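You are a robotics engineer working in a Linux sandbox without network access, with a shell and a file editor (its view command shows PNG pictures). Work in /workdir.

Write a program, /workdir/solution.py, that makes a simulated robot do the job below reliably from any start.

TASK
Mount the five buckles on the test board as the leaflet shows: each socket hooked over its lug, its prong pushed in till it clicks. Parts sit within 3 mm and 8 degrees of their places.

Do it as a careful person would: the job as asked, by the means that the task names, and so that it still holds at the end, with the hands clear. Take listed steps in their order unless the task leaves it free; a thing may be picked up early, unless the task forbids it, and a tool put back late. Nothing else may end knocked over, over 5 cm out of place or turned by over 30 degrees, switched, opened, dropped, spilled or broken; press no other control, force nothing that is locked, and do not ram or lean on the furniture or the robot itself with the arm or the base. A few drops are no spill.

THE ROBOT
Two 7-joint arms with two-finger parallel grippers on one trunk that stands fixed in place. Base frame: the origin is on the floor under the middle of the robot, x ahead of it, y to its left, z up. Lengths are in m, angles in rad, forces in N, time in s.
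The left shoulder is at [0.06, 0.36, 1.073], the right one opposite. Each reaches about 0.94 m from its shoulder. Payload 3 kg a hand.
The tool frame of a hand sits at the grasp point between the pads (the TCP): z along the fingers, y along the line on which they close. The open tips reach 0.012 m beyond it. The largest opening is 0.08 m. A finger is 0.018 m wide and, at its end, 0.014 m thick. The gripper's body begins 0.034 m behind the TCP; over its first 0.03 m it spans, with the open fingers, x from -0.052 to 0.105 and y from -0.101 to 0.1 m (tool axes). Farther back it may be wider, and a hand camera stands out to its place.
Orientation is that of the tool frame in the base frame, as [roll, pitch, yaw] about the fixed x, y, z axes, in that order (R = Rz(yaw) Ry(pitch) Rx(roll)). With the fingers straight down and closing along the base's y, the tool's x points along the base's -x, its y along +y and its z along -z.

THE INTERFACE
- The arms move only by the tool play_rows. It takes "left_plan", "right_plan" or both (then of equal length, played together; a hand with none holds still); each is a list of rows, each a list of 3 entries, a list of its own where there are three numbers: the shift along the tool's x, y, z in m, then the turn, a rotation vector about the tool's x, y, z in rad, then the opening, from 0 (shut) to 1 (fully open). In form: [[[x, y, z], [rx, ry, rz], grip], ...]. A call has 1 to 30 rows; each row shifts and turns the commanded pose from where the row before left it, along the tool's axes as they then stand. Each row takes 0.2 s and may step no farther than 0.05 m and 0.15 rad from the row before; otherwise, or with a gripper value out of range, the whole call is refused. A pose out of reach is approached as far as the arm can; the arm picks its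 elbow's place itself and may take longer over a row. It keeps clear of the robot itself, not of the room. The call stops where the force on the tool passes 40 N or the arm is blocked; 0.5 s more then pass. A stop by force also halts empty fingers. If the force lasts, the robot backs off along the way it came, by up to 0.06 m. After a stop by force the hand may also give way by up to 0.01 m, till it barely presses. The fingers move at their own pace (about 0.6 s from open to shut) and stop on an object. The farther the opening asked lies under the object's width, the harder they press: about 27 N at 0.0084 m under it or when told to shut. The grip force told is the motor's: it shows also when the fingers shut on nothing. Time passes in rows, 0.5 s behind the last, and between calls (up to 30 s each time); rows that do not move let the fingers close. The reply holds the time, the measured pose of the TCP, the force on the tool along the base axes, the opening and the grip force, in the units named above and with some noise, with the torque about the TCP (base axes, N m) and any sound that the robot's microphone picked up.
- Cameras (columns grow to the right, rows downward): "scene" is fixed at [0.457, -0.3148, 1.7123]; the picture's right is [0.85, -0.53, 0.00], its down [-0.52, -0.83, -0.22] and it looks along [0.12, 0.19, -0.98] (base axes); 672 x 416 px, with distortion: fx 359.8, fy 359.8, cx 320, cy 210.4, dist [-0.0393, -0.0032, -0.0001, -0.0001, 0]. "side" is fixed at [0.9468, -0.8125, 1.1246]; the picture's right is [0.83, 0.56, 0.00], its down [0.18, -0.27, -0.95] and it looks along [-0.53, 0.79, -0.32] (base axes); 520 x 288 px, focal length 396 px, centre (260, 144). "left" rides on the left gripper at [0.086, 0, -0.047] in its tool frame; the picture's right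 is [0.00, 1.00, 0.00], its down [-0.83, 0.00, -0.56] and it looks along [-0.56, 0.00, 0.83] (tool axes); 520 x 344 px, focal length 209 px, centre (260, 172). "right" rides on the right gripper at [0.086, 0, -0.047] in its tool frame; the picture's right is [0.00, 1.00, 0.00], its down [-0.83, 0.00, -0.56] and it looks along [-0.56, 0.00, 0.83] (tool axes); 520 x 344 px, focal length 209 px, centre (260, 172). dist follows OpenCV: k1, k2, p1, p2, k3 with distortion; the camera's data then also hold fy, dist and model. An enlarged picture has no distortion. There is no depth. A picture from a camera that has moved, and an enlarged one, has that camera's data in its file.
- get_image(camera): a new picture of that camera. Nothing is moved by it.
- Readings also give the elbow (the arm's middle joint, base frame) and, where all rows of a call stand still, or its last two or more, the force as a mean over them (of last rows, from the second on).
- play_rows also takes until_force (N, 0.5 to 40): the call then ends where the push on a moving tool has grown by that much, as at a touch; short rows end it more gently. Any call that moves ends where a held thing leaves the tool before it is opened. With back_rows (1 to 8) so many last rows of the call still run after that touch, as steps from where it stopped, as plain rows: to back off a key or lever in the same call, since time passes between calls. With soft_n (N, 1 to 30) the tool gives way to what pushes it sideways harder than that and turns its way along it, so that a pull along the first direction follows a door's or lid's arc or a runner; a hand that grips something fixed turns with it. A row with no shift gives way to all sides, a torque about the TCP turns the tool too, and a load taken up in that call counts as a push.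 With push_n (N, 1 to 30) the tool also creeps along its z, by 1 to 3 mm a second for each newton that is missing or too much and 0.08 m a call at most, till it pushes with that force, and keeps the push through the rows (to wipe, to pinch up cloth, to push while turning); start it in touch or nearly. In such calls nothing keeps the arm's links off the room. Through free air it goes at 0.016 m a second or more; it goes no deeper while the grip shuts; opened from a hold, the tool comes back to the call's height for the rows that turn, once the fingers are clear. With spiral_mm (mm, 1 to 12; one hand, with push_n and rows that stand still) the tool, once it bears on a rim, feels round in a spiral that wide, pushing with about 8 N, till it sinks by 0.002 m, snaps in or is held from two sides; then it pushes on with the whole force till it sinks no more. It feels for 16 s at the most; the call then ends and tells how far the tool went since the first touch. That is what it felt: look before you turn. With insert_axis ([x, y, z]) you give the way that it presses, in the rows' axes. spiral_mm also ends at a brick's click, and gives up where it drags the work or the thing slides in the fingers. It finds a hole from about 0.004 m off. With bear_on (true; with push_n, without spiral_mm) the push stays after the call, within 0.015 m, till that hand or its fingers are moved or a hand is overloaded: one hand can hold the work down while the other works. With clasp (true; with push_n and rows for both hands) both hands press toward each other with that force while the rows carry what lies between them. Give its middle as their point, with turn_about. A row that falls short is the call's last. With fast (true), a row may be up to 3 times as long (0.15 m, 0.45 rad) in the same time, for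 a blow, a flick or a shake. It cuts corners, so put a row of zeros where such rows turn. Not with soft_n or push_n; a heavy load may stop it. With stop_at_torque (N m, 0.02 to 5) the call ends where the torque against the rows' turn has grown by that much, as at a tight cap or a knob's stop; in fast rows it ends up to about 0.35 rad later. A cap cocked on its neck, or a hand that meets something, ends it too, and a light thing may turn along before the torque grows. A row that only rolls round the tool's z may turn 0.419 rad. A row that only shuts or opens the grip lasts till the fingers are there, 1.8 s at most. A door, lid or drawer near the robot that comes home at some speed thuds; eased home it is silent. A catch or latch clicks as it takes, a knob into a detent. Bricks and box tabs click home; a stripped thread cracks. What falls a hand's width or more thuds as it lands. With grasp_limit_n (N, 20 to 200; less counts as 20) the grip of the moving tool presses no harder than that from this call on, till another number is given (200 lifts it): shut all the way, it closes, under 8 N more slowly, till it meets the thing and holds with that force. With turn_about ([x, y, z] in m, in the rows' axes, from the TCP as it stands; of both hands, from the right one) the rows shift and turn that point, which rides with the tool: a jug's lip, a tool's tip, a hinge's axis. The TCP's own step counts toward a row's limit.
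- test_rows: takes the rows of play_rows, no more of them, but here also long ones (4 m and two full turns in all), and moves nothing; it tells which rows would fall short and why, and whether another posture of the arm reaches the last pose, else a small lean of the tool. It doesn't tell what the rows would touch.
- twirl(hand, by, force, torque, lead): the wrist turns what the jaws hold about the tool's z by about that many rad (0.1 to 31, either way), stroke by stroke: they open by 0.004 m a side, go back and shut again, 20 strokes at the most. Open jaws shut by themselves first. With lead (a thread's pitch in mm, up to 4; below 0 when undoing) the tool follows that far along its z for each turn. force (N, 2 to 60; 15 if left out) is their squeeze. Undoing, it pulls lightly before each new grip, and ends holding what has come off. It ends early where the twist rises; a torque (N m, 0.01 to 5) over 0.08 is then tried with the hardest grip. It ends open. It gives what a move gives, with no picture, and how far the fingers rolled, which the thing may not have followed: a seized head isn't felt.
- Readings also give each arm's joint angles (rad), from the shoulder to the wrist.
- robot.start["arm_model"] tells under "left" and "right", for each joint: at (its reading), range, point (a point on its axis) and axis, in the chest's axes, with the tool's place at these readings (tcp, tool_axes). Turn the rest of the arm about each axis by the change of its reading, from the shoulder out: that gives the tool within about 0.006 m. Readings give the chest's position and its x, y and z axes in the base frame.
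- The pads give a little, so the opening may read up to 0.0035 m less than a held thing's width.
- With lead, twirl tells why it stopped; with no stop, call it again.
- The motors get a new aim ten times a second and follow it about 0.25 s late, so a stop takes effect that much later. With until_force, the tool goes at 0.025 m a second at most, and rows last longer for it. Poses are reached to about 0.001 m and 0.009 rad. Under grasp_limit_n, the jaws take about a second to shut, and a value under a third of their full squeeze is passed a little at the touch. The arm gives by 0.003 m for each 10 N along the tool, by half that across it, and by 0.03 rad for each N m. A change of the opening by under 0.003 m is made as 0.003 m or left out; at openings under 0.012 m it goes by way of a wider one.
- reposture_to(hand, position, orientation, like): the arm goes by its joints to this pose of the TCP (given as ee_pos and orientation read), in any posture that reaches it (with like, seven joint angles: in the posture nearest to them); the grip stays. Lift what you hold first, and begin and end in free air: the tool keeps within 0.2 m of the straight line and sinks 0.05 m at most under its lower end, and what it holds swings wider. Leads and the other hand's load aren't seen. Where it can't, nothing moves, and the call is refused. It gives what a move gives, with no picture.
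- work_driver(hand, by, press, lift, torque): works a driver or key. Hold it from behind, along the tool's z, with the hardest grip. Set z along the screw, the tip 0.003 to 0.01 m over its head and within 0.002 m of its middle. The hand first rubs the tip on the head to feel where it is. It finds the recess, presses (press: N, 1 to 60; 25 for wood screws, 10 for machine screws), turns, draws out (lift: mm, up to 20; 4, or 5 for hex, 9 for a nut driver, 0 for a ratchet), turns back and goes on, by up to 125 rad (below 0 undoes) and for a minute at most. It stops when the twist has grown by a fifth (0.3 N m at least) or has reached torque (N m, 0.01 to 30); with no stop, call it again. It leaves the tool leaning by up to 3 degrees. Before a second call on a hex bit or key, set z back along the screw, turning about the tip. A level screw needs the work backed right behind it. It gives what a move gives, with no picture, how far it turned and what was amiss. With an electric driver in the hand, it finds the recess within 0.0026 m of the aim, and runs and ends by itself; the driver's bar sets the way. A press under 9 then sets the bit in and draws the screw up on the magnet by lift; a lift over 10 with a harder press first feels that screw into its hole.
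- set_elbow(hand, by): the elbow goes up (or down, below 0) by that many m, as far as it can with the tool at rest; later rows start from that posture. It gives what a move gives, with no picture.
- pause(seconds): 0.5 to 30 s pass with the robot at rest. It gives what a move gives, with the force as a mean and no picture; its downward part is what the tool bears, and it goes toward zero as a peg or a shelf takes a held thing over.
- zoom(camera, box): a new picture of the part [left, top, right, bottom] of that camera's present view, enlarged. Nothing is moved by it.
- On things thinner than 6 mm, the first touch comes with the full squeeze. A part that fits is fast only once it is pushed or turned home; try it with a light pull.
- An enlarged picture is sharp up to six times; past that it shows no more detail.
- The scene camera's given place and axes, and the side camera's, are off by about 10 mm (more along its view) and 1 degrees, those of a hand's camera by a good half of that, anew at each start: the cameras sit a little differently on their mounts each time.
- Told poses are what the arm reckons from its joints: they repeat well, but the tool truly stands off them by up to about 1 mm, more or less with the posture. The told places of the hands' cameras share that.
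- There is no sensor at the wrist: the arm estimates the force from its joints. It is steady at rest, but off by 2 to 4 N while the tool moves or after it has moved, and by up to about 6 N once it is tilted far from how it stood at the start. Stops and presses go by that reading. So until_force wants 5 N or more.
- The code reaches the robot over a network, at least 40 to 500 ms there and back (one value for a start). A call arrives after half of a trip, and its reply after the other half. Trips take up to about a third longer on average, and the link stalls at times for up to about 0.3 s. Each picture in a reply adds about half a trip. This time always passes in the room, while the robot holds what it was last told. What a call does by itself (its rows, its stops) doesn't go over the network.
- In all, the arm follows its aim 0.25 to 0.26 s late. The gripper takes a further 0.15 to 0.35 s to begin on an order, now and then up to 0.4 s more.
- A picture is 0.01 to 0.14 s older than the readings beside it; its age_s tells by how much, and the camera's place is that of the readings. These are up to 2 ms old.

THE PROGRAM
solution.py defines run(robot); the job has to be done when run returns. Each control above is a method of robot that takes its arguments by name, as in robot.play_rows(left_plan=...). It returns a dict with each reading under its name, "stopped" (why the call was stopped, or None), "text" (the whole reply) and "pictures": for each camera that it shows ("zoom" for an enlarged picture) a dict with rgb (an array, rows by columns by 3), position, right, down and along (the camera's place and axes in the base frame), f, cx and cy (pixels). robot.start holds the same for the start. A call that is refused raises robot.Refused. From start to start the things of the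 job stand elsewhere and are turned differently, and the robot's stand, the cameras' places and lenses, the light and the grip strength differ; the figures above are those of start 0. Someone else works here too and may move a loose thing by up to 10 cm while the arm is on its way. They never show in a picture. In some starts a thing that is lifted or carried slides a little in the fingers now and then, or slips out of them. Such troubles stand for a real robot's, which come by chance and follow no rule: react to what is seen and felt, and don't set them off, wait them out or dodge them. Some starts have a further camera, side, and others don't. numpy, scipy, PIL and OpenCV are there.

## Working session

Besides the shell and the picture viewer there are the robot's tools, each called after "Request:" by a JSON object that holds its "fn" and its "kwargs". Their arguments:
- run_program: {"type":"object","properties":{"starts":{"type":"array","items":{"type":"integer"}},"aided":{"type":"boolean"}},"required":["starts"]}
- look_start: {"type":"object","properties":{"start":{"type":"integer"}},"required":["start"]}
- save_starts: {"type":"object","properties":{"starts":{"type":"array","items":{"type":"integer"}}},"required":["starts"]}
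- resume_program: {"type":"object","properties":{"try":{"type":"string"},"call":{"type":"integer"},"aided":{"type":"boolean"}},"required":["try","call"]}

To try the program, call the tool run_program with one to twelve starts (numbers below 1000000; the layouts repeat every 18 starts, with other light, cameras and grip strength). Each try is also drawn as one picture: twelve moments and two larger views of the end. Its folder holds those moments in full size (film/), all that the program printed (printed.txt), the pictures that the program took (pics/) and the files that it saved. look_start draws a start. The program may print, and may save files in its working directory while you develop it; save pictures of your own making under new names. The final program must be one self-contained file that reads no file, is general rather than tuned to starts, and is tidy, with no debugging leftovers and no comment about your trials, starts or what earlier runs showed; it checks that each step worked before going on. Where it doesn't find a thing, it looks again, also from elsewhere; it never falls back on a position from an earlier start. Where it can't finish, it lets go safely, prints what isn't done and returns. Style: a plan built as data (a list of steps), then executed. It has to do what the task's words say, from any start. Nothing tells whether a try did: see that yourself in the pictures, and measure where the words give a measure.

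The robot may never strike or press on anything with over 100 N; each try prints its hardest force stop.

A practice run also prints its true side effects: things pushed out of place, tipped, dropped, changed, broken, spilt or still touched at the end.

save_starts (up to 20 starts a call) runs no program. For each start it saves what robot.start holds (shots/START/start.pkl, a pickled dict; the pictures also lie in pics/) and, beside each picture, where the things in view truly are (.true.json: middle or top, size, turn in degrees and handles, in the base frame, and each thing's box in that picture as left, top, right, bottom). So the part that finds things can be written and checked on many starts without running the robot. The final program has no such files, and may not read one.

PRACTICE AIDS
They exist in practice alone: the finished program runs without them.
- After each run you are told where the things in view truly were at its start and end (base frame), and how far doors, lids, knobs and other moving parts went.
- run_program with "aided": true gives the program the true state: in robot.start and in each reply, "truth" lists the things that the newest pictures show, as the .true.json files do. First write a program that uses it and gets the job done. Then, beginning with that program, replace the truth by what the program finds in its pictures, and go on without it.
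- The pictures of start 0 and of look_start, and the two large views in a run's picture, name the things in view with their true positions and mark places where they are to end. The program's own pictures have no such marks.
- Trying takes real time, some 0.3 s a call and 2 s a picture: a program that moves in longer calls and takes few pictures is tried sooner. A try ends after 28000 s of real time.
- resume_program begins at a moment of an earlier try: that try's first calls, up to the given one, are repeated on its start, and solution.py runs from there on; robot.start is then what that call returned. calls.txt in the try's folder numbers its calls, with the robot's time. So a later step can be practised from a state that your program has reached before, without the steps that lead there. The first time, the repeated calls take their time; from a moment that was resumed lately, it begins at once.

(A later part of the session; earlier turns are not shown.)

```bash
cd /workdir && cat src/c_vision.py
```

```text
# ---------------------------------------------------------------------------
# Pictures
# ---------------------------------------------------------------------------

Fit = namedtuple("Fit", "pose support")


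class View:
    """An undistorted picture with its camera, which truly stands at `frame` @ its told pose @ `fix`."""

    def __init__(self, picture, fix=np.eye(4), frame=np.eye(4)):
        self.rgb = np.asarray(picture["rgb"], np.float32)
        self.size = np.array(self.rgb.shape[1::-1])
        self.focal = picture["f"]
        self.centre = np.array([picture["cx"], picture["cy"]]) - 0.5
        axes = np.column_stack([picture["right"], picture["down"], picture["along"]])
        self.told = frame @ rigid(picture["position"], Rotation.from_matrix(axes).as_rotvec())
        self.camera = self.told @ fix
        self.hidden = np.zeros(self.rgb.shape[:2], np.uint8)

    def project(self, points, camera=None):
        seen = carried(inverse(self.camera if camera is None else camera), points)
        return self.centre + self.focal * seen[..., :2] / np.maximum(seen[..., 2:], 1e-3)

    def on_plane(self, pixels, height):
        """Where the rays through these pixels meet the level plane at this height."""
        flat = (np.atleast_2d(pixels) - self.centre) / self.focal
        rays = np.column_stack([flat, np.ones(len(flat))]) @ self.camera[:3, :3].T
        eye = self.camera[:3, 3]
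        return eye + rays * ((height - eye[2]) / np.minimum(rays[:, 2:], -1e-3))

    def scale_at(self, point):
        """Pixels to the metre near a point."""
        return self.focal / np.linalg.norm(point - self.camera[:3, 3])

    def outline(self, corners):
        """A mask of the part of the picture that a thing with these corners covers."""
        hull = cv2.convexHull(np.round(self.project(corners).clip(-1e4, 1e4)).astype(np.int32))
        return cv2.fillConvexPoly(np.zeros_like(self.hidden), hull, 1)

    def hide(self, corners):
        if carried(inverse(self.camera), corners)[:, 2].min() > 5 * MM:
            self.hidden |= self.outline(corners)

    def shows(self, pixels, border=3):
        inside = ((pixels > border) & (pixels < self.size - 1 - border)).all(-1)
        cells = np.round(pixels.clip(0, self.size - 1)).astype(int)
        return inside & (self.hidden[cells[..., 1], cells[..., 0]] == 0)


def sample(image, pixels, border=cv2.BORDER_REPLICATE):
    pixels = pixels.astype(np.float32)
    return cv2.remap(image, pixels[..., 0], pixels[..., 1], cv2.INTER_LINEAR, borderMode=border)


def find_edges(view, pixels, normals, reach):
    """Offset and strength of the best colour edge within `reach` pixels along each normal."""
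    step = max(0.4, reach / 20)
    blur = max(0.9, reach / 8)
    offsets = np.arange(-np.ceil((reach + 2 * blur) / step), np.ceil((reach + 2 * blur) / step) + 1) * step
    lines = pixels[:, None] + offsets[:, None] * normals[:, None]
    along = normals[:, None, ::-1] * [1, -1]
    profiles = sum(sample(view.rgb, lines + k * along) for k in range(-2, 3)) / 5
    slopes = np.linalg.norm(gaussian_filter1d(profiles, blur / step, axis=1, order=1, mode="nearest"), axis=-1)
    before, here, after = slopes[:, :-2], slopes[:, 1:-1], slopes[:, 2:]
    offsets = offsets[1:-1]
    peaks = (here > before) & (here >= after) & (abs(offsets) <= reach)
    best = np.arange(len(pixels)), np.argmax(peaks * np.sqrt(here) * np.exp(-(offsets / reach) ** 2), axis=1)
    bend = np.minimum(before[best] - 2 * here[best] + after[best], -1e-6)
    nudge = (0.5 * (before[best] - after[best]) / bend).clip(-0.5, 0.5)
    return offsets[best[1]] + nudge * step, peaks[best] * here[best] * 2.5 * blur / step


def match_edges(view, shape, pose, camera, reach):
    """Pair the visible edge points of a shape with edges in the picture."""
    points = carried(pose, shape.points)
    pixels = view.project(points, camera)
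    chosen = np.flatnonzero(view.shows(pixels) & shape.visible_from(carried(inverse(pose), camera[:3, 3])))
    if not len(chosen):
        return shape.points[chosen], pixels[chosen], pixels[chosen], np.zeros(0)
    pixels = pixels[chosen]
    ahead = view.project(points[chosen] + 0.1 * MM * shape.tangents[chosen] @ pose[:3, :3].T, camera) - pixels
    normals = ahead[:, ::-1] * [1, -1] / np.linalg.norm(ahead, axis=1, keepdims=True).clip(1e-9)
    offsets, strengths = find_edges(view, pixels, normals, reach)
    weights = ((strengths - 4) / 16).clip(0, 1)
    return shape.points[chosen], pixels + offsets[:, None] * normals, normals, weights


def align(shape, views, place, spread, reach):
    """Find the numbers that lay a shape's edges on those in the pictures.

    `place` turns the numbers into the shape's pose and one camera pose for each view,
    `spread` tells how far each number is likely to be from zero, and `reach` how far off
    an edge may be at first. Also gives the share of the edges that were then found.
    """
    spread = np.array(spread, float)
    numbers = np.zeros(len(spread))
    pose, _ = place(numbers)
    scales = [view.scale_at(carried(pose, shape.middle)) for view in views]
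    widest = max(scales) * reach
    for shrink in [0.7 ** k for k in range(30) if widest * 0.7 ** k > 2] + [0, 0]:
        pose, cameras = place(numbers)
        reaches = [max(2.0, scale * reach * shrink) for scale in scales]
        matches = [match_edges(view, shape, pose, camera, width)
                   for view, camera, width in zip(views, cameras, reaches)]
        weights = np.concatenate([match[3] for match in matches])

        def misses(trial):
            pose, cameras = place(trial)
            return np.concatenate([
                ((view.project(carried(pose, points), camera) - pixels) * normals).sum(1) / width
                for view, camera, width, (points, pixels, normals, _) in zip(views, cameras, reaches, matches)])

        miss = misses(numbers)
        slopes = np.array([(misses(numbers + 0.01 * step) - miss) / 0.01 for step in np.diag(spread)]).T
        change = np.zeros(len(spread))
        for softness in (0.7, 0.4, 0.3):
            weighted = slopes.T * weights / (1 + ((miss + slopes @ change) / softness) ** 2)
            change = -np.linalg.solve(weighted @ slopes + np.eye(len(spread)), weighted @ miss + numbers / spread)
        numbers = numbers + change * spread
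    found = np.sqrt(weights) * (abs(misses(numbers)) < 0.6)
    return numbers, found.sum() / max(len(found), 40)


def fit(shape, views, guess, shift, turn, reach):
    """Refine a thing's pose; `shift` and `turn` tell how unsure the guess is about the thing's axes."""
    pivot = rigid(shape.middle)

    def place(numbers):
        return guess @ pivot @ rigid(numbers[:3], numbers[3:]) @ inverse(pivot), [view.camera for view in views]

    numbers, support = align(shape, views, place, np.maximum([*shift, *turn], 1e-6), reach)
    return Fit(place(numbers)[0], support)


def spaced(reach, step):
    """Values from -reach to reach, about a step apart, zero among them."""
    return np.linspace(-reach, reach, 1 + 2 * int(np.ceil(reach / step)))


def best_match(shape, view, guess, pivot, axis, shift, turn, step):
    """The pose at which a shape best meets a picture's edges, of those that a turn about one
    of its axes through `pivot` and a slide across that axis give."""
    smooth = cv2.GaussianBlur(view.rgb, (0, 0), max(0.8, 0.43 * step * view.scale_at(carried(guess, shape.middle))))
    across, down = (cv2.Sobel(smooth, -1, *order) for order in ((1, 0), (0, 1)))
    tensor = np.dstack([(across ** 2 - down ** 2).sum(-1), 2 * (across * down).sum(-1)])
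    size = np.linalg.norm(tensor, axis=-1, keepdims=True)
    grain = tensor / (size + 3 * np.median(size) + 1e-6) * (view.hidden == 0)[..., None]
    seen = np.flatnonzero(shape.visible_from(carried(inverse(guess), view.camera[:3, 3])))
    seen = seen[::1 + len(seen) // 250]
    slides = np.array(list(itertools.product(spaced(shift, step), repeat=2)))
    slides = np.insert(slides, axis, 0, axis=1) @ guess[:3, :3].T
    best, most = guess, -np.inf
    for angle in spaced(turn, step / (16 * MM)):
        pose = guess @ rigid(pivot, angle * np.eye(3)[axis]) @ rigid(-pivot)
        points = carried(pose, shape.points[seen])
        ahead = view.project(points + 0.1 * MM * shape.tangents[seen] @ pose[:3, :3].T) - view.project(points)
        angles = 2 * np.arctan2(ahead[:, 0], -ahead[:, 1])
        found = sample(grain, view.project(points + slides[:, None]), cv2.BORDER_CONSTANT)
        scores = (found[..., 0] * np.cos(angles) + found[..., 1] * np.sin(angles)).sum(1)
        if scores.max() > most:
            best, most = rigid(slides[scores.argmax()]) @ pose, scores.max()
    return best


def fit_lying(shape, view, guess, shift, turn):
    """The pose of a thing that lies flat within `shift` and `turn` of a guess."""
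    rough = best_match(shape, view, guess, shape.middle, 2, shift, turn, 0.7 * MM)
    return fit(shape, [view], rough, [2 * MM, 2 * MM, 0], [0, 0, 3 * DEG], 1.2 * MM)


def fit_anyhow(shape, view, spot):
    """The pose of a thing that lies flat near a spot, turned any way."""
    fits = []
    for quarter in range(4):
        guess = level(spot, quarter * 90 * DEG) @ shifted(y=-shape.middle[1])
        rough = best_match(shape, view, guess, shape.middle, 2, 12 * MM, 45 * DEG, 1.6 * MM)
        fits.append(fit_lying(shape, view, rough, 2 * MM, 4 * DEG))
    return max(fits, key=lambda found: found.support)


def fit_held(part, view, guess):
    """The pose of a part between the pads, where it may have slid and tipped since the guess."""
    pivot = np.array([0, part.waist, part.shape.middle[2]])
    rough = best_match(part.shape, view, guess, pivot, 0, 9 * MM, 25 * DEG, 1.0 * MM)
    stayed, slid = (fit(part.shape, [view], start, [1 * MM, 2 * MM, 1.5 * MM], [4 * DEG, 1 * DEG, 1 * DEG], 1.5 * MM)
                    for start in (guess, rough))
    return slid if slid.support > stayed.support + 0.03 else stayed


def chroma(rgb):
    """Redness and blueness as log ratios to green, and the log brightness."""
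    logs = np.log(rgb + 8)
    return logs[..., 0] - logs[..., 1], logs[..., 2] - logs[..., 1], logs.mean(-1)


def colour_score(rgb, colour):
    """Above zero where a picture has one of the four bright colours."""
    red, blue, _ = chroma(rgb)
    if colour == "red":
        return np.minimum(red - 0.42, blue + 0.25)
    if colour == "yellow":
        return np.minimum(-blue - 0.68, 0.4 - red)
    if colour == "green":
        return np.minimum(-red - 0.24, -blue)
    return np.minimum(blue - 0.33, 0.02 - red)


def find_marks(view):
    """The board's pose from its row of colour marks, and the marks' pixels; or None."""
    colours = ("red", "yellow", "green", "blue")
    smooth = cv2.GaussianBlur(view.rgb, (0, 0), 0.7)
    eye = view.camera[:3, 3]
    blobs = {}
    for colour in colours:
        _, _, stats, centres = cv2.connectedComponentsWithStats((colour_score(smooth, colour) > 0).astype(np.uint8))
        keep = 1 + np.flatnonzero(stats[1:, cv2.CC_STAT_AREA] >= 8)
        if not len(keep):
            return None
        spots, right, down = (view.on_plane(centres[keep] + step, eye[2] - 1) - eye for step in ((0, 0), (1, 0), (0, 1)))
        areas = stats[keep, cv2.CC_STAT_AREA] * abs(np.cross(right - spots, down - spots)[:, 2])
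        blobs[colour] = spots, areas, centres[keep]
    best, least = None, 1.0
    span = (LUG_X["blue"] - LUG_X["red"]) * MM
    for first, last in itertools.product(blobs["red"][0], blobs["blue"][0]):
        drop = span / max(np.linalg.norm(last - first), 1e-6)
        if not 0.55 < eye[2] - drop < 0.95:
            continue
        cost, pixels = 0.0, []
        for colour in colours:
            spots, areas, centres = blobs[colour]
            due = first + (last - first) * (LUG_X[colour] - LUG_X["red"]) * MM / span
            area = (STRAP[colour] + 7) * (MARK_Y[1] - MARK_Y[0]) * MM ** 2
            costs = np.hypot(np.linalg.norm(spots - due, axis=1) * drop / (6 * MM),
                             np.log(areas.clip(1e-12) * drop ** 2 / area) / 0.8)
            cost = max(cost, costs.min())
            pixels.append(centres[costs.argmin()])
        if cost < least:
            at_red = level(eye + first * drop, np.arctan2(*(last - first)[1::-1]))
            best, least = (at_red @ shifted(-LUG_X["red"] * MM, -np.mean(MARK_Y) * MM), np.array(pixels)), cost
    return best


def calibrate(views):
    """The board's pose and a hand camera's fix from views of the board; or None."""
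    sightings = [(view, marks) for view in views if (marks := find_marks(view))]
    if len(sightings) < 3:
        return None
    marks = np.array([(x * MM, np.mean(MARK_Y) * MM, 0) for x in list(LUG_X.values())[:4]])
    spread = np.array([10 * MM] * 3 + [1 * DEG] * 3 + [30 * MM] * 3 + [5 * DEG])

    def unpack(numbers):
        return sightings[0][1][0] @ level(numbers[6:9], numbers[9]), rigid(numbers[:3], numbers[3:6])

    def misses(numbers):
        board, fix = unpack(numbers)
        return np.concatenate([(view.project(carried(board, marks), view.told @ fix) - pixels).ravel()
                               for view, (_, pixels) in sightings] + [0.5 * numbers / spread])

    rough = least_squares(misses, np.zeros(10), x_scale=spread, loss="soft_l1").x

    def place(numbers):
        board, fix = unpack(rough + numbers)
        return board, [view.told @ fix for view in views]

    numbers, support = align(BOARD, views, place, spread, 6 * MM)
    return (*unpack(rough + numbers), support)
```

```bash
cd /workdir && cat src/d_arm.py src/e_map.py
```

```text
# ---------------------------------------------------------------------------
# An arm
# ---------------------------------------------------------------------------

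FULL_OPENING = 80 * MM
FINGER_END, FINGER_HALF_WIDTH = 13 * MM, 9 * MM
WRIST_BACK, WRIST_ASIDE = 0.207, 0.088
FULL_FOLD, FULL_STRETCH = 0.22, 0.72
WRIST_SWING = 155 * DEG
LONGEST_CALL = 30


class Trouble(Exception):
    """Something went wrong; the message tells what."""


def finger_boxes(opening):
    """The tips and roots of both fingers as ranges along the tool's axes."""
    return [((-half, half), sorted((side * opening / 2, side * (opening / 2 + thickness))), depth)
            for side in (-1, 1)
            for half, thickness, depth in ((FINGER_HALF_WIDTH, 14.5 * MM, (-6 * MM, FINGER_END)),
                                           (10.5 * MM, 26 * MM, (-34 * MM, -6 * MM)))]


HAND_BOXES = MM * np.array([
    [(-21, 21), (-101, 101), (-60, -34)],
    [(-30, 30), (-101, 101), (-100, -60)],
    [(-52, -30), (-15, 15), (-90, -50)],
    [(78, 110), (-21, 21), (-72, -38)],
    [(30, 80), (-15, 15), (-100, -60)],
    [(-50, 50), (-50, 50), (-290, -100)]])
HAND_BODY = np.vstack([box_points(*box, 16 * MM) for box in HAND_BOXES])


@functools.lru_cache(maxsize=None)
def hand_points(opening):
    """Points that fill the hand, set closest in the fingertips."""
    return np.vstack([HAND_BODY] + [box_points(*box, 3.5 * MM if box[2][1] > 0 else 9 * MM)
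                                    for box in finger_boxes(opening)])


class Arm:
    """One arm with its gripper and its camera."""

    def __init__(self, robot, side):
        self.robot, self.side = robot, side
        self.shoulder = np.add(robot.start["chest position"], robot.start["arm_model"][side]["point"][0])
        self.jaws = FULL_OPENING
        self.frame = self.fix = np.eye(4)
        self.calibrated = False
        self.heard = ""
        self.read(robot.start)
        self.lens = View(robot.start["pictures"][side])
        self.mount = inverse(self.pose) @ self.lens.told

    @property
    def pose(self):
        return self.frame @ self.told

    def read(self, reply):
        angles = reply[f"{self.side}_orientation"]
        self.told = rigid(reply[f"{self.side}_ee_pos"], Rotation.from_euler("xyz", angles).as_rotvec())
        self.opening = reply[f"{self.side}_opening"]
        self.force = np.array(reply[f"{self.side}_ft_force"])
        self.stopped = reply.get("stopped")
        self.heard += str(reply.get("heard", ""))

    def slack(self, tool):
        """By how much a tool pose lies within the arm's reach, at its far or its near end."""
        flange = carried(tool, (0, 0, -WRIST_BACK)) - self.shoulder
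        along = flange @ tool[:3, 2]
        wrist = np.hypot(along, np.linalg.norm(flange - along * tool[:3, 2]) - WRIST_ASIDE)
        return min(FULL_STRETCH - wrist, wrist - FULL_FOLD, np.linalg.norm(flange[:2]) - FULL_FOLD)

    def easy_heading(self, place):
        """The heading that leaves the last joint in the middle of its range."""
        outward = np.arctan2(*(place - self.shoulder)[1::-1]) - 90 * DEG
        return outward + (45 * DEG if self.side == "right" else -45 * DEG)

    def twist(self, tool):
        return wrapped(heading_of(tool) - self.easy_heading(tool[:3, 3]))

    def can_reach(self, tool, margin=0.0):
        return self.slack(tool) > margin and abs(self.twist(tool)) < WRIST_SWING

    def viewpoint(self, eye, heading, lean):
        """A tool pose that brings the camera as near to this place and heading as is easy to reach."""
        easy, bias = self.easy_heading(eye), self.twist(self.pose) / 2
        twist = np.clip(wrapped(heading - easy - bias) + bias, -125 * DEG, 125 * DEG)
        tool = tool_at((0, 0, 0), easy + twist, lean)
        tool = rigid(eye - carried(tool, self.mount[:3, 3])) @ tool
        outward = (tool[:3, 3] - self.shoulder) * [1, 1, 0]
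        outward /= np.linalg.norm(outward)
        options = [rigid(shift * outward) @ tool for shift in sorted(np.arange(-0.4, 0.3, 0.01), key=abs)]
        return next((option for option in options if self.slack(option) > 40 * MM), tool)

    def plan(self, poses):
        """The rows that lead through these poses, as an argument for the robot."""
        steps = [inverse(a) @ b for a, b in zip([self.pose] + poses, poses)]
        rows = [[step[:3, 3].tolist(), turn_of(step).tolist(), self.jaws / FULL_OPENING] for step in steps]
        return {f"{self.side}_plan": rows}

    def follow(self, poses, **options):
        """Go through these poses, unless something stops the arm."""
        for first in range(0, len(poses), LONGEST_CALL):
            self.read(self.robot.play_rows(**self.plan(poses[first:first + LONGEST_CALL]), **options))
            if self.stopped:
                break

    def move(self, target, step, **options):
        self.follow(between(self.pose, target, step, 0.05), **options)

    def path(self, stations):
        """Poses that lead through the stations, with the wrist turning the way that its range allows."""
        poses = [self.pose]
        for station in stations:
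            turn = self.twist(station) - self.twist(poses[-1])
            if abs(turn) > 90 * DEG:
                middle = (station[:3, 3] + poses[-1][:3, 3]) / 2
                halfway = tool_at(middle, self.easy_heading(middle) + self.twist(poses[-1]) + turn / 2)
                poses += between(poses[-1], halfway, 30 * MM, 0.12)
            distance, angle = apart(poses[-1], station)
            if distance > 0.1 * MM or angle > 0.1 * DEG:
                poses += between(poses[-1], station, 30 * MM, 0.12) + [station]
        return poses[1:]

    def travel(self, stations):
        """Go briskly through free air."""
        self.follow(self.path(stations))
        if self.stopped:
            raise Trouble(f"the {self.side} arm was stopped on its way")
        distance, angle = apart(self.pose, stations[-1])
        if distance > 10 * MM or angle > 5 * DEG:
            raise Trouble(f"the {self.side} arm fell short")

    def lower(self, target, step, force):
        """Go down to a pose, but only till the hand touches; gives the height that is left."""
        self.move(target, step, until_force=force)
        return self.pose[2, 3] - target[2, 3]

    def set_jaws(self, opening):
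        self.jaws = min(opening, FULL_OPENING)
        self.follow([self.pose] * 3)

    def look(self, points=None, margin=0.0):
        """A picture from the hand camera, enlarged on these points if any are given."""
        if points is None:
            picture = self.robot.get_image(camera=self.side)["pictures"][self.side]
        else:
            camera, size = self.pose @ self.mount @ self.fix, self.lens.size
            pixels = self.lens.project(points, camera)
            pad = margin * self.lens.focal / np.linalg.norm(np.mean(points, 0) - camera[:3, 3])
            low, high = pixels.min(0) - pad, pixels.max(0) + pad
            half = size / 2 * np.clip(((high - low) / size).max(), 1 / 6, 0.95)
            middle = np.clip((low + high) / 2, half, size - half)
            box = np.round([*(middle - half), *(middle + half)]).astype(int).tolist()
            picture = self.robot.zoom(camera=self.side, box=box)["pictures"]["zoom"]
        view = View(picture, self.fix, self.frame)
        for box in finger_boxes(self.opening):
            view.hide(carried(self.pose, box_points(*box)))
        return view

    def settle(self):
        self.read(self.robot.pause(seconds=0.5))
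# ---------------------------------------------------------------------------
# What else stands on the table
# ---------------------------------------------------------------------------

def table_colour(view, board):
    """A picture's redness, blueness and brightness, and those of the table top round the board."""
    layers = chroma(cv2.GaussianBlur(view.rgb, (0, 0), 0.6))
    spots = box_points((-0.26, 0.26), (-0.19, 0.1), (TABLE_Z, TABLE_Z), 5 * MM)
    spots = spots[(abs(spots[:, :2]) > np.add(BOARD_HALF, 15) * MM).any(1)]
    pixels = view.project(carried(board, spots))
    pixels = pixels[view.shows(pixels)]
    if len(pixels) < 200:
        return layers, np.full(3, np.nan)
    return layers, np.median(sample(np.dstack(layers), pixels[None])[0], axis=0)


def table_mask(view, board):
    """Where a picture shows the bare table top."""
    (red, blue, light), top = table_colour(view, board)
    like = (np.hypot(red - top[0], (blue - top[1]) * 0.7) < 0.075) & (light > top[2] - 1.3) & (view.hidden == 0)
    return cv2.morphologyEx(like.astype(np.uint8), cv2.MORPH_OPEN, np.ones((3, 3)))


def colour_spots(view, board, colour):
    """The places, on the table or on the board, of patches that may be a part of this colour."""
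    if colour == "black":
        (red, blue, light), top = table_colour(view, board)
        mask = (light < top[2] - 0.6) & (abs(red) < 0.25) & (abs(blue - 0.1) < 0.28)
    else:
        mask = colour_score(cv2.GaussianBlur(view.rgb, (0, 0), 0.6), colour) > 0
    mark = np.column_stack([oblong(STRAP[colour] + 13, MARK_Y[0] - 3, MARK_Y[1] + 3, LUG_X[colour]), np.zeros(4)])
    mask = mask & (view.hidden == 0) & (view.outline(carried(board, mark * MM)) == 0)
    mask = cv2.morphologyEx(mask.astype(np.uint8), cv2.MORPH_CLOSE, np.ones((3, 3)))
    open_ground = table_mask(view, board) | view.outline(carried(board, BOARD_PLATE))
    count, labels, stats, centres = cv2.connectedComponentsWithStats(mask)
    spots, eye = [], view.camera[:3, 3]
    for label in range(1, count):
        spot = view.on_plane(centres[label], board[2, 3] + 6 * MM)[0]
        if (abs(carried(inverse(board), spot)[:2]) < np.multiply(BOARD_HALF, MM)).all():
            spot[2] = board[2, 3]
        else:
            spot = view.on_plane(centres[label], board[2, 3] + TABLE_Z + 6 * MM)[0] - [0, 0, 6 * MM]
        drop = eye[2] - spot[2]
        area = stats[label, cv2.CC_STAT_AREA] * (((spot - eye) @ view.camera[:3, 2]) ** 3 / drop / view.focal ** 2)
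        if not 0.25 < area / np.prod(np.ptp(SOCKETS[colour].shape.corners, axis=0)[:2]) < 3:
            continue
        near, far = (cv2.dilate((labels == label).astype(np.uint8), np.ones((size, size))) for size in (7, 15))
        if open_ground[far > near].mean() > 0.3 and np.linalg.norm((spot - eye)[:2]) < drop:
            spots.append(spot)
    return spots


class Clutter:
    """A map of the room taken up by things other than the kit, in level layers.

    A cell counts as free once a camera has seen the table top through it,
    and so does a cell that has nothing under it to stand on.
    """

    CELL, LAYER, LAYERS = 4 * MM, 10 * MM, 29
    CORNER, SIZE = (-0.5, -0.42), (270, 200)

    def __init__(self, board, views, known):
        """`known` holds the corners of the things that are to be left out."""
        self.origin = board @ shifted(*self.CORNER, TABLE_Z)
        masks = [table_mask(view, board) for view in views]
        seen = [sum(self.laid_out(mask, view, layer) for mask, view in zip(masks, views))
                for layer in range(self.LAYERS)]
        in_sight = sum(self.laid_out(1 - view.hidden, view, 0) for view in views)
        kit = np.zeros_like(in_sight)
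        for corners in known:
            cv2.fillConvexPoly(kit, cv2.convexHull(np.round(self.cells(corners)[:, :2]).astype(np.int32)), 1)
        kit = cv2.dilate(kit, np.ones((5, 5)))
        top = self.table_top(((2 * seen[0] >= in_sight) & (seen[0] > 1)) | kit, board)
        self.to_edge = self.distances_from(1 - top)
        taken = cv2.morphologyEx(top & (seen[0] == 0) & (1 - kit), cv2.MORPH_OPEN, np.ones((2, 2)))
        over_feet = cv2.dilate(taken, np.ones((5, 5)))
        layers = [taken]
        for counts in seen[1:]:
            layers.append(cv2.dilate(layers[-1], np.ones((3, 3))) & over_feet & (counts == 0))
        self.distances = np.array([self.distances_from(layer) for layer in layers])

    def cells(self, points):
        return carried(inverse(self.origin), points) / [self.CELL, self.CELL, self.LAYER]

    def laid_out(self, mask, view, layer):
        """A picture's mask as the camera sees it through one layer."""
        lens = np.array([[view.focal, 0, view.centre[0]], [0, view.focal, view.centre[1]], [0, 0, 1]])
        plane = (inverse(view.camera) @ raised(self.origin, layer * self.LAYER))[:3, [0, 1, 3]]
        plane = lens @ plane * [self.CELL, self.CELL, 1]
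        depth = plane[2, 0] * np.arange(self.SIZE[0]) + plane[2, 1] * np.arange(self.SIZE[1])[:, None] + plane[2, 2]
        return cv2.warpPerspective(mask, plane, self.SIZE, flags=cv2.WARP_INVERSE_MAP | cv2.INTER_NEAREST) & (depth > 0)

    def table_top(self, bare, board):
        """The table's outline, taken to go on behind the board, where things hide it."""
        _, labels = cv2.connectedComponents(cv2.morphologyEx(bare, cv2.MORPH_OPEN, np.ones((5, 5))))
        column, row, _ = np.round(self.cells(board[:3, 3])).astype(int)
        rows, columns = np.nonzero(labels == labels[row, column])
        spots = np.int32([np.r_[columns, columns], np.r_[rows, np.full_like(rows, self.SIZE[1])]]).T
        return cv2.erode(cv2.fillConvexPoly(np.zeros_like(bare), cv2.convexHull(spots), 1), np.ones((3, 3)))

    def distances_from(self, mask):
        return np.minimum(cv2.distanceTransform((mask == 0).astype(np.uint8), cv2.DIST_L2, 5), 100) * self.CELL

    def lookup(self, layers, points):
        cells = np.floor(self.cells(points) + [0.5, 0.5, 0]).astype(int)
        column, row, layer = cells.clip(0, np.array(layers.shape[::-1]) - 1).T
        return layers[layer, row, column][cells[:, 2] < self.LAYERS].min(initial=1.0)

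    def clearance(self, points):
        return self.lookup(self.distances, points) - self.CELL / 2

    def inside_edge(self, points):
        return self.lookup(self.to_edge[None], points)
```

```bash
cd /workdir && cat src/f_bench.py src/g_plan.py
```

```text
# ---------------------------------------------------------------------------
# The bench: where things are, and how the arms get about among them
# ---------------------------------------------------------------------------

RECOGNISED, CONFIRMED = 0.62, 0.5
OVER_ALL = 0.30
CAUTION = 5 * MM

# Where a camera goes, in the board's frame, with the hand's heading and lean in degrees.
CALIBRATION_LOOKS = [((0, -0.11, 0.24), 0, 0), ((0.06, -0.1, 0.22), 35, -20), ((0, -0.06, 0.23), 0, -25),
                     ((-0.06, -0.1, 0.22), -35, -20), ((0, -0.19, 0.18), 0, 15)]
SURVEY_LOOKS = [((x, y, 0.385), 0, -18) for x, y in
                ((0, -0.2), (-0.22, -0.2), (-0.28, 0.04), (0, 0), (0.28, 0.02), (0.28, -0.22))]
SECOND_LOOKS = [((x, y, 0.385), 20, -5) for x, y in
                ((0.35, -0.12), (0.14, -0.12), (0.14, 0.05), (-0.14, 0.05), (-0.14, -0.12))]


class Bench:
    def __init__(self, robot):
        self.robot = robot
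        self.arms = [Arm(robot, side) for side in ("left", "right")]
        self.arm = None
        self.board = self.clutter = None
        self.places = {}
        self.latched = set()
        self.mishaps = Counter()

    # What is where

    def is_at(self, part, place, shift, turn):
        """Whether a part is known to lie near a pose on the board."""
        if part not in self.places:
            return False
        distance, angle = apart(self.places[part], self.board @ place)
        return distance < shift and angle < turn

    def hooked(self, colour):
        return self.is_at(SOCKETS[colour], SOCKETS[colour].seat, 3 * MM, 8 * DEG)

    def mounted(self, part):
        return self.hooked(part.colour) and (part.kind == "socket" or part.colour in self.latched)

    def corners(self, part):
        return carried(self.places[part], part.shape.corners)

    def clearance(self, points, ignored=None):
        """The least level distance from these points to anything that is as high as they are."""
        heights = points[:, 2] - self.board[2, 3]
        if heights.min() < TABLE_Z + 1 * MM:
            return -1.0
        least = self.clutter.clearance(points) - CAUTION
        points = points[heights < (LUG_HEIGHT + 2) * MM]
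        boxes = [(pose, part.shape.corners) for part, pose in self.places.items() if part is not ignored]
        for pose, corners in boxes + [(self.board, BOARD_PLATE), (self.board, LUG_ROW)]:
            low, high = corners.min(0), corners.max(0)
            local = (points - pose[:3, 3]) @ pose[:3, :3]
            local = local[local[:, 2] < high[2] + 1.5 * MM, :2]
            gaps = np.maximum(np.maximum(low[:2] - local, local - high[:2]), 0)
            least = min(least, np.hypot(*gaps.T).min(initial=1.0))
        return least

    # Getting about

    def home(self, arm):
        return tool_at(arm.shoulder + [0.32, 0, 0.08], -90 * DEG)

    def lifted(self, tool, height):
        """A tool pose, raised if need be to this height over the board."""
        return raised(tool, max(0.0, self.board[2, 3] + height - tool[2, 3]))

    def park(self):
        if self.arm:
            arm, self.arm = self.arm, None
            arm.travel([self.lifted(arm.pose, OVER_ALL), self.home(arm)])

    def use(self, arm):
        """Bring this arm to work and the other out of its way."""
        if arm is not self.arm:
            self.park()
            self.arm = arm
        if not arm.calibrated:
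            self.calibrate()
        return arm

    def routes(self, start, goal):
        """Ways from one tool pose to another, the low and straight ones first."""
        def in_front(tool, line):
            return rigid(min(0.0, line - carried(inverse(self.board), tool[:3, 3])[1]) * self.board[:3, 1]) @ tool

        lowest = max(start[2, 3], goal[2, 3]) - self.board[2, 3]
        for height in [lowest] + [height for height in (0.08, 0.12, 0.17, 0.23, OVER_ALL) if height > lowest]:
            first, last = self.lifted(start, height), self.lifted(goal, height)
            for line in (np.inf, 0.0, -0.08):
                yield [first, in_front(first, line), in_front(last, line), last, goal]

    def go(self, goal, load=np.zeros((0, 3))):
        """Take the working hand, with a load at these points of its frame, to a pose in free air."""
        arm = self.arm
        points = np.vstack([hand_points(arm.jaws), load])

        def passable(tool):
            at_an_end = any(np.linalg.norm((tool - end)[:2, 3]) + 0.1 * apart(tool, end)[1] < 20 * MM
                            for end in (arm.pose, goal))
            return arm.slack(tool) > 0 and (at_an_end or self.clearance(carried(tool, points)) > 4 * MM)

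        for stations in self.routes(arm.pose, goal):
            if all(passable(tool) for tool in arm.path(stations)):
                return arm.travel(stations)
        raise Trouble(f"there is no clear way for the {arm.side} hand")

    def look_from(self, eye, heading, lean):
        """A picture from a place that is given in the board's frame and reached from above."""
        arm = self.arm
        goal = arm.viewpoint(carried(self.board, eye), yaw_of(self.board) + heading * DEG, lean * DEG)
        nearby = max(arm.pose[2, 3], goal[2, 3]) < self.board[2, 3] + OVER_ALL and apart(arm.pose, goal)[0] < 0.15
        height = 0.13 if nearby and not arm.calibrated else OVER_ALL
        arm.travel([self.lifted(arm.pose, height), self.lifted(goal, height), goal])
        arm.settle()
        return arm.look()

    # Finding things

    def first_pictures(self):
        """Pictures that may show the board: those at hand, then new ones from other places."""
        yield from self.robot.start["pictures"].values()
        height, width = np.shape(self.robot.start["pictures"]["scene"]["rgb"])[:2]
        for left, top in itertools.product((1, 0, 2), repeat=2):
            box = [left * width // 4, top * height // 4, (left + 2) * width // 4, (top + 2) * height // 4]
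            yield self.robot.zoom(camera="scene", box=box)["pictures"]["zoom"]
        for arm in self.arms:
            for swing in (0, 35 * DEG, -35 * DEG):
                place = arm.shoulder + [0.42 * np.cos(swing), 0.42 * np.sin(swing), 0.03]
                arm.travel([tool_at(place, swing - 90 * DEG, -10 * DEG)])
                yield self.robot.get_image(camera=arm.side)["pictures"][arm.side]
            arm.travel([self.home(arm)])

    def find_board(self):
        """Clear the view, find the board, and set the nearer arm to work on it."""
        self.arm = None
        for arm in self.arms:
            home = self.home(arm)
            arm.travel([raised(arm.pose, max(0.0, home[2, 3] - arm.pose[2, 3])), home])
        for picture in self.first_pictures():
            if marks := find_marks(View(picture)):
                self.board = marks[0]
                for arm in self.arms:
                    arm.travel([self.home(arm)])
                self.use(min(self.arms, key=lambda arm: np.linalg.norm(arm.shoulder - self.board[:3, 3])))
                return
        raise Trouble("the board is nowhere to be seen")

    def calibrate(self):
        """Learn from the board how the working hand's camera sits on its mount."""
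        arm = self.arm
        views = [self.look_from(*look) for look in CALIBRATION_LOOKS]
        for view, part in itertools.product(views, self.places):
            view.hide(self.corners(part))
        board, fix, support = calibrate(views) or (None, None, 0)
        if support < RECOGNISED:
            raise Trouble(f"the {arm.side} camera does not make out the board")
        if any(other.calibrated for other in self.arms):
            arm.frame = self.board @ inverse(board)
        else:
            self.board = board
        arm.fix, arm.calibrated = fix, True

    def check_board(self, view):
        """Follow the board if a picture shows that it has been moved."""
        marks = find_marks(view)
        if marks and np.linalg.norm((marks[0] - self.board)[:2, 3]) > 3 * MM:
            guess = level([*marks[0][:2, 3], self.board[2, 3]], yaw_of(marks[0]))
            before, now = (fit(BOARD, [view], pose, [5 * MM, 5 * MM, 0], [0, 0, 2 * DEG], 6 * MM)
                           for pose in (self.board, guess))
            found = max(before, now, key=lambda option: option.support)
            if found.support > CONFIRMED and apart(found.pose, self.board)[0] > 2.5 * MM:
                self.places = {part: found.pose @ inverse(self.board) @ pose
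                               for part, pose in self.places.items() if self.mounted(part)}
                self.board = found.pose

    def close_up(self, corners, margin, subjects=()):
        """An enlarged picture in which the mounted parts, but for the subjects, are left out."""
        view = self.arm.look(corners, margin)
        for part in self.places:
            if self.mounted(part) and part not in subjects:
                view.hide(self.corners(part))
        return view

    def recognise(self, view):
        """Find out which of the missing parts a picture shows, by a closer look at each patch of colour."""
        for part in self.places:
            view.hide(self.corners(part))
        for colour in STRAP:
            for spot in colour_spots(view, self.board, colour):
                missing = [part for part in PARTS if part.colour == colour and part not in self.places]
                if missing:
                    close = self.close_up([spot], 0.75 * PRONGS[colour].width + 12 * MM)
                    fits = {part: fit_anyhow(part.shape, close, spot) for part in missing}
                    part = max(fits, key=lambda part: fits[part].support)
                    if fits[part].support > RECOGNISED:
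                        self.places[part] = fits[part].pose

    def survey(self):
        """Look the table over afresh: the board, the loose parts and whatever is in the way."""
        if not any(arm.calibrated for arm in self.arms):
            self.find_board()
        self.use(min(self.arms, key=lambda arm: np.linalg.norm(arm.shoulder - self.board[:3, 3])))
        self.places = {part: pose for part, pose in self.places.items() if self.mounted(part)}
        self.arm.jaws = FULL_OPENING
        views = []
        for look in SURVEY_LOOKS + SECOND_LOOKS:
            if look in SECOND_LOOKS and len(self.places) == len(PARTS):
                break
            views.append(self.look_from(*look))
            if len(views) == 1:
                self.check_board(views[0])
            self.recognise(copy.deepcopy(views[-1]))
        kit = [self.corners(part) for part in self.places] + [carried(self.board, BOARD_PLATE)]
        self.clutter = Clutter(self.board, views, kit)

    def confirm(self, part):
        """Measure a part from close by; gives whether it lay just where it was thought to."""
        before = self.places[part]
        view = self.close_up(self.corners(part), 10 * MM, [part])
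        found = fit_lying(part.shape, view, before, 9 * MM, 12 * DEG)
        if found.support < RECOGNISED:
            del self.places[part]
            raise Trouble(f"the {part.name} is not where it was")
        self.places[part] = found.pose
        distance, angle = apart(before, found.pose)
        return distance < 2.5 * MM and angle < 3 * DEG
# ---------------------------------------------------------------------------
# Choosing how to take a part, or how to slide it to where it can be taken
# ---------------------------------------------------------------------------

# `hold` is the tool's pose in the part's frame. With a `goal`, shut fingertips slide the part there.
Approach = namedtuple("Approach", "arm hold jaws goal")

TIP_GAP = 2.5 * MM
LOOK_BACK = 75 * MM
CARRY_HEIGHT = 28 * MM
PUSH_OVERRUN = 12 * MM
GRIP_LEANS = (0, 10 * DEG, 18 * DEG)
PRESS_LEANS = (0, 18 * DEG, -20 * DEG, -35 * DEG)


def grip_hold(part, lean):
    height = TIP_GAP + FINGER_END * np.cos(lean) + FINGER_HALF_WIDTH * np.sin(lean)
    return tool_at((0, part.waist - 9 * MM * np.sin(lean), height), 0, lean)


def press_hold(part, heading, lean):
    """The hold that sets the lowest edge of the shut fingertips on a part's back."""
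    edge = shifted(np.sign(lean) * FINGER_HALF_WIDTH, 0, FINGER_END)
    return tool_at((0, part.back, part.shape.top * MM), heading, lean) @ inverse(edge)


def way_in(tool):
    """The pose from which a hand looks at its work, the pose just over it, and the pose at it."""
    return tool @ shifted(z=-LOOK_BACK), raised(tool, 18 * MM), tool


def room_for(bench, part, tools, jaws):
    return min(bench.clearance(carried(tool, hand_points(jaws)), part) for tool in tools)


def choose_grip(bench, part, pose, spare=0.0):
    """The best way to take a part from this pose to its seat, with some room to spare; or None."""
    needed = 1.5 * MM * (1 + min(bench.mishaps[part], 3)) + spare
    seat = bench.board @ part.seat
    stops = [seat] if part.kind == "socket" else [seat @ shifted(y=PUSH_OVERRUN), bench.board @ part.lane]
    options = []
    for arm, lean in itertools.product(bench.arms, GRIP_LEANS):
        hold = grip_hold(part, lean)
        taking = way_in(pose @ hold)
        leaving = [raised(stop @ hold, height) for stop in stops for height in (0, CARRY_HEIGHT)]
        if all(arm.can_reach(tool, 3 * MM + spare) for tool in taking) and \
                all(arm.can_reach(tool, 3 * MM) for tool in leaving):
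            strain = max(0.0, 1 - min(arm.slack(tool) for tool in (*taking, *leaving)) / (30 * MM))
            options.append((lean / GRIP_LEANS[-1] + 4 * strain + 2 * (arm is not bench.arm), arm, hold))
    for _, arm, hold in sorted(options, key=lambda option: option[0]):
        for jaws in (part.width + 9 * MM, part.width + 5 * MM):
            if room_for(bench, part, way_in(pose @ hold)[::-1], jaws) > needed:
                return Approach(arm, hold, jaws, None)
    return None


def slides_freely(bench, part, poses):
    """Whether a part can slide through these poses without meeting anything or leaving its ground."""
    low, high = part.shape.corners.min(0), part.shape.corners.max(0)
    body = box_points((low[0], high[0]), (low[1], high[1]), (5 * MM, 5 * MM), 4 * MM)[::2]
    at_end = carried(poses[-1], part.shape.corners)
    if poses[0][2, 3] > bench.board[2, 3] + TABLE_Z / 2:
        supported = (abs(carried(inverse(bench.board), at_end)[:, :2]) < np.multiply(BOARD_HALF, MM)).all()
    else:
        supported = bench.clutter.inside_edge(at_end) > 8 * MM
    at_first = bench.clearance(carried(poses[0], body), part)
    return supported and all(
        bench.clearance(carried(pose, body), part) > min(4 * MM, at_first + 0.5 * MM * (count - 1))
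        for count, pose in enumerate(poses) if count)


def choose_slide(bench, part, pose):
    """The shortest slide after which a part can be taken; or None."""
    presses = []
    for arm, heading, lean in itertools.product(bench.arms, np.arange(-180, 180, 15) * DEG, PRESS_LEANS):
        hold = press_hold(part, heading, lean)
        tools = way_in(pose @ hold)
        if all(arm.can_reach(tool, 5 * MM) for tool in tools):
            room = room_for(bench, part, tools, 0.0)
            if room > 2 * MM:
                cost = 2 * abs(lean) + 0.3 * abs(heading) + 2 * (arm is not bench.arm)
                presses.append((cost - 2 * min(room, arm.slack(tools[-1]), 20 * MM) / (20 * MM), arm, hold))
    presses.sort(key=lambda press: press[0])
    moves = [(distance * MM, bearing * DEG, turn * DEG) for turn in (0, -25, 25, -50, 50, -90, 90)
             for distance in (0, 12, 24, 36, 50, 70, 95, 125, 160) for bearing in range(0, 360 if distance else 1, 24)]
    for distance, bearing, turn in sorted(moves, key=lambda move: move[0] + 40 * MM * abs(move[2])) if presses else ():
        shift = distance * np.array([np.cos(bearing), np.sin(bearing), 0])
        goal = pose @ level(part.shape.middle + shift, turn) @ rigid(-part.shape.middle)
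        if not choose_grip(bench, part, goal, 5 * MM):
            continue
        poses = [pose] + between(pose, goal, 6 * MM, 0.12)
        if not slides_freely(bench, part, poses):
            continue
        for _, arm, hold in presses:
            tools = [stage @ hold for stage in poses[::-2]] + [way_in(goal @ hold)[0]]
            if all(arm.can_reach(tool, 5 * MM) and abs(arm.twist(tool) - arm.twist(pose @ hold)) < np.pi
                   for tool in tools) and room_for(bench, part, tools, 0.0) > 2 * MM:
                return Approach(arm, hold, 0.0, goal)
    return None
```

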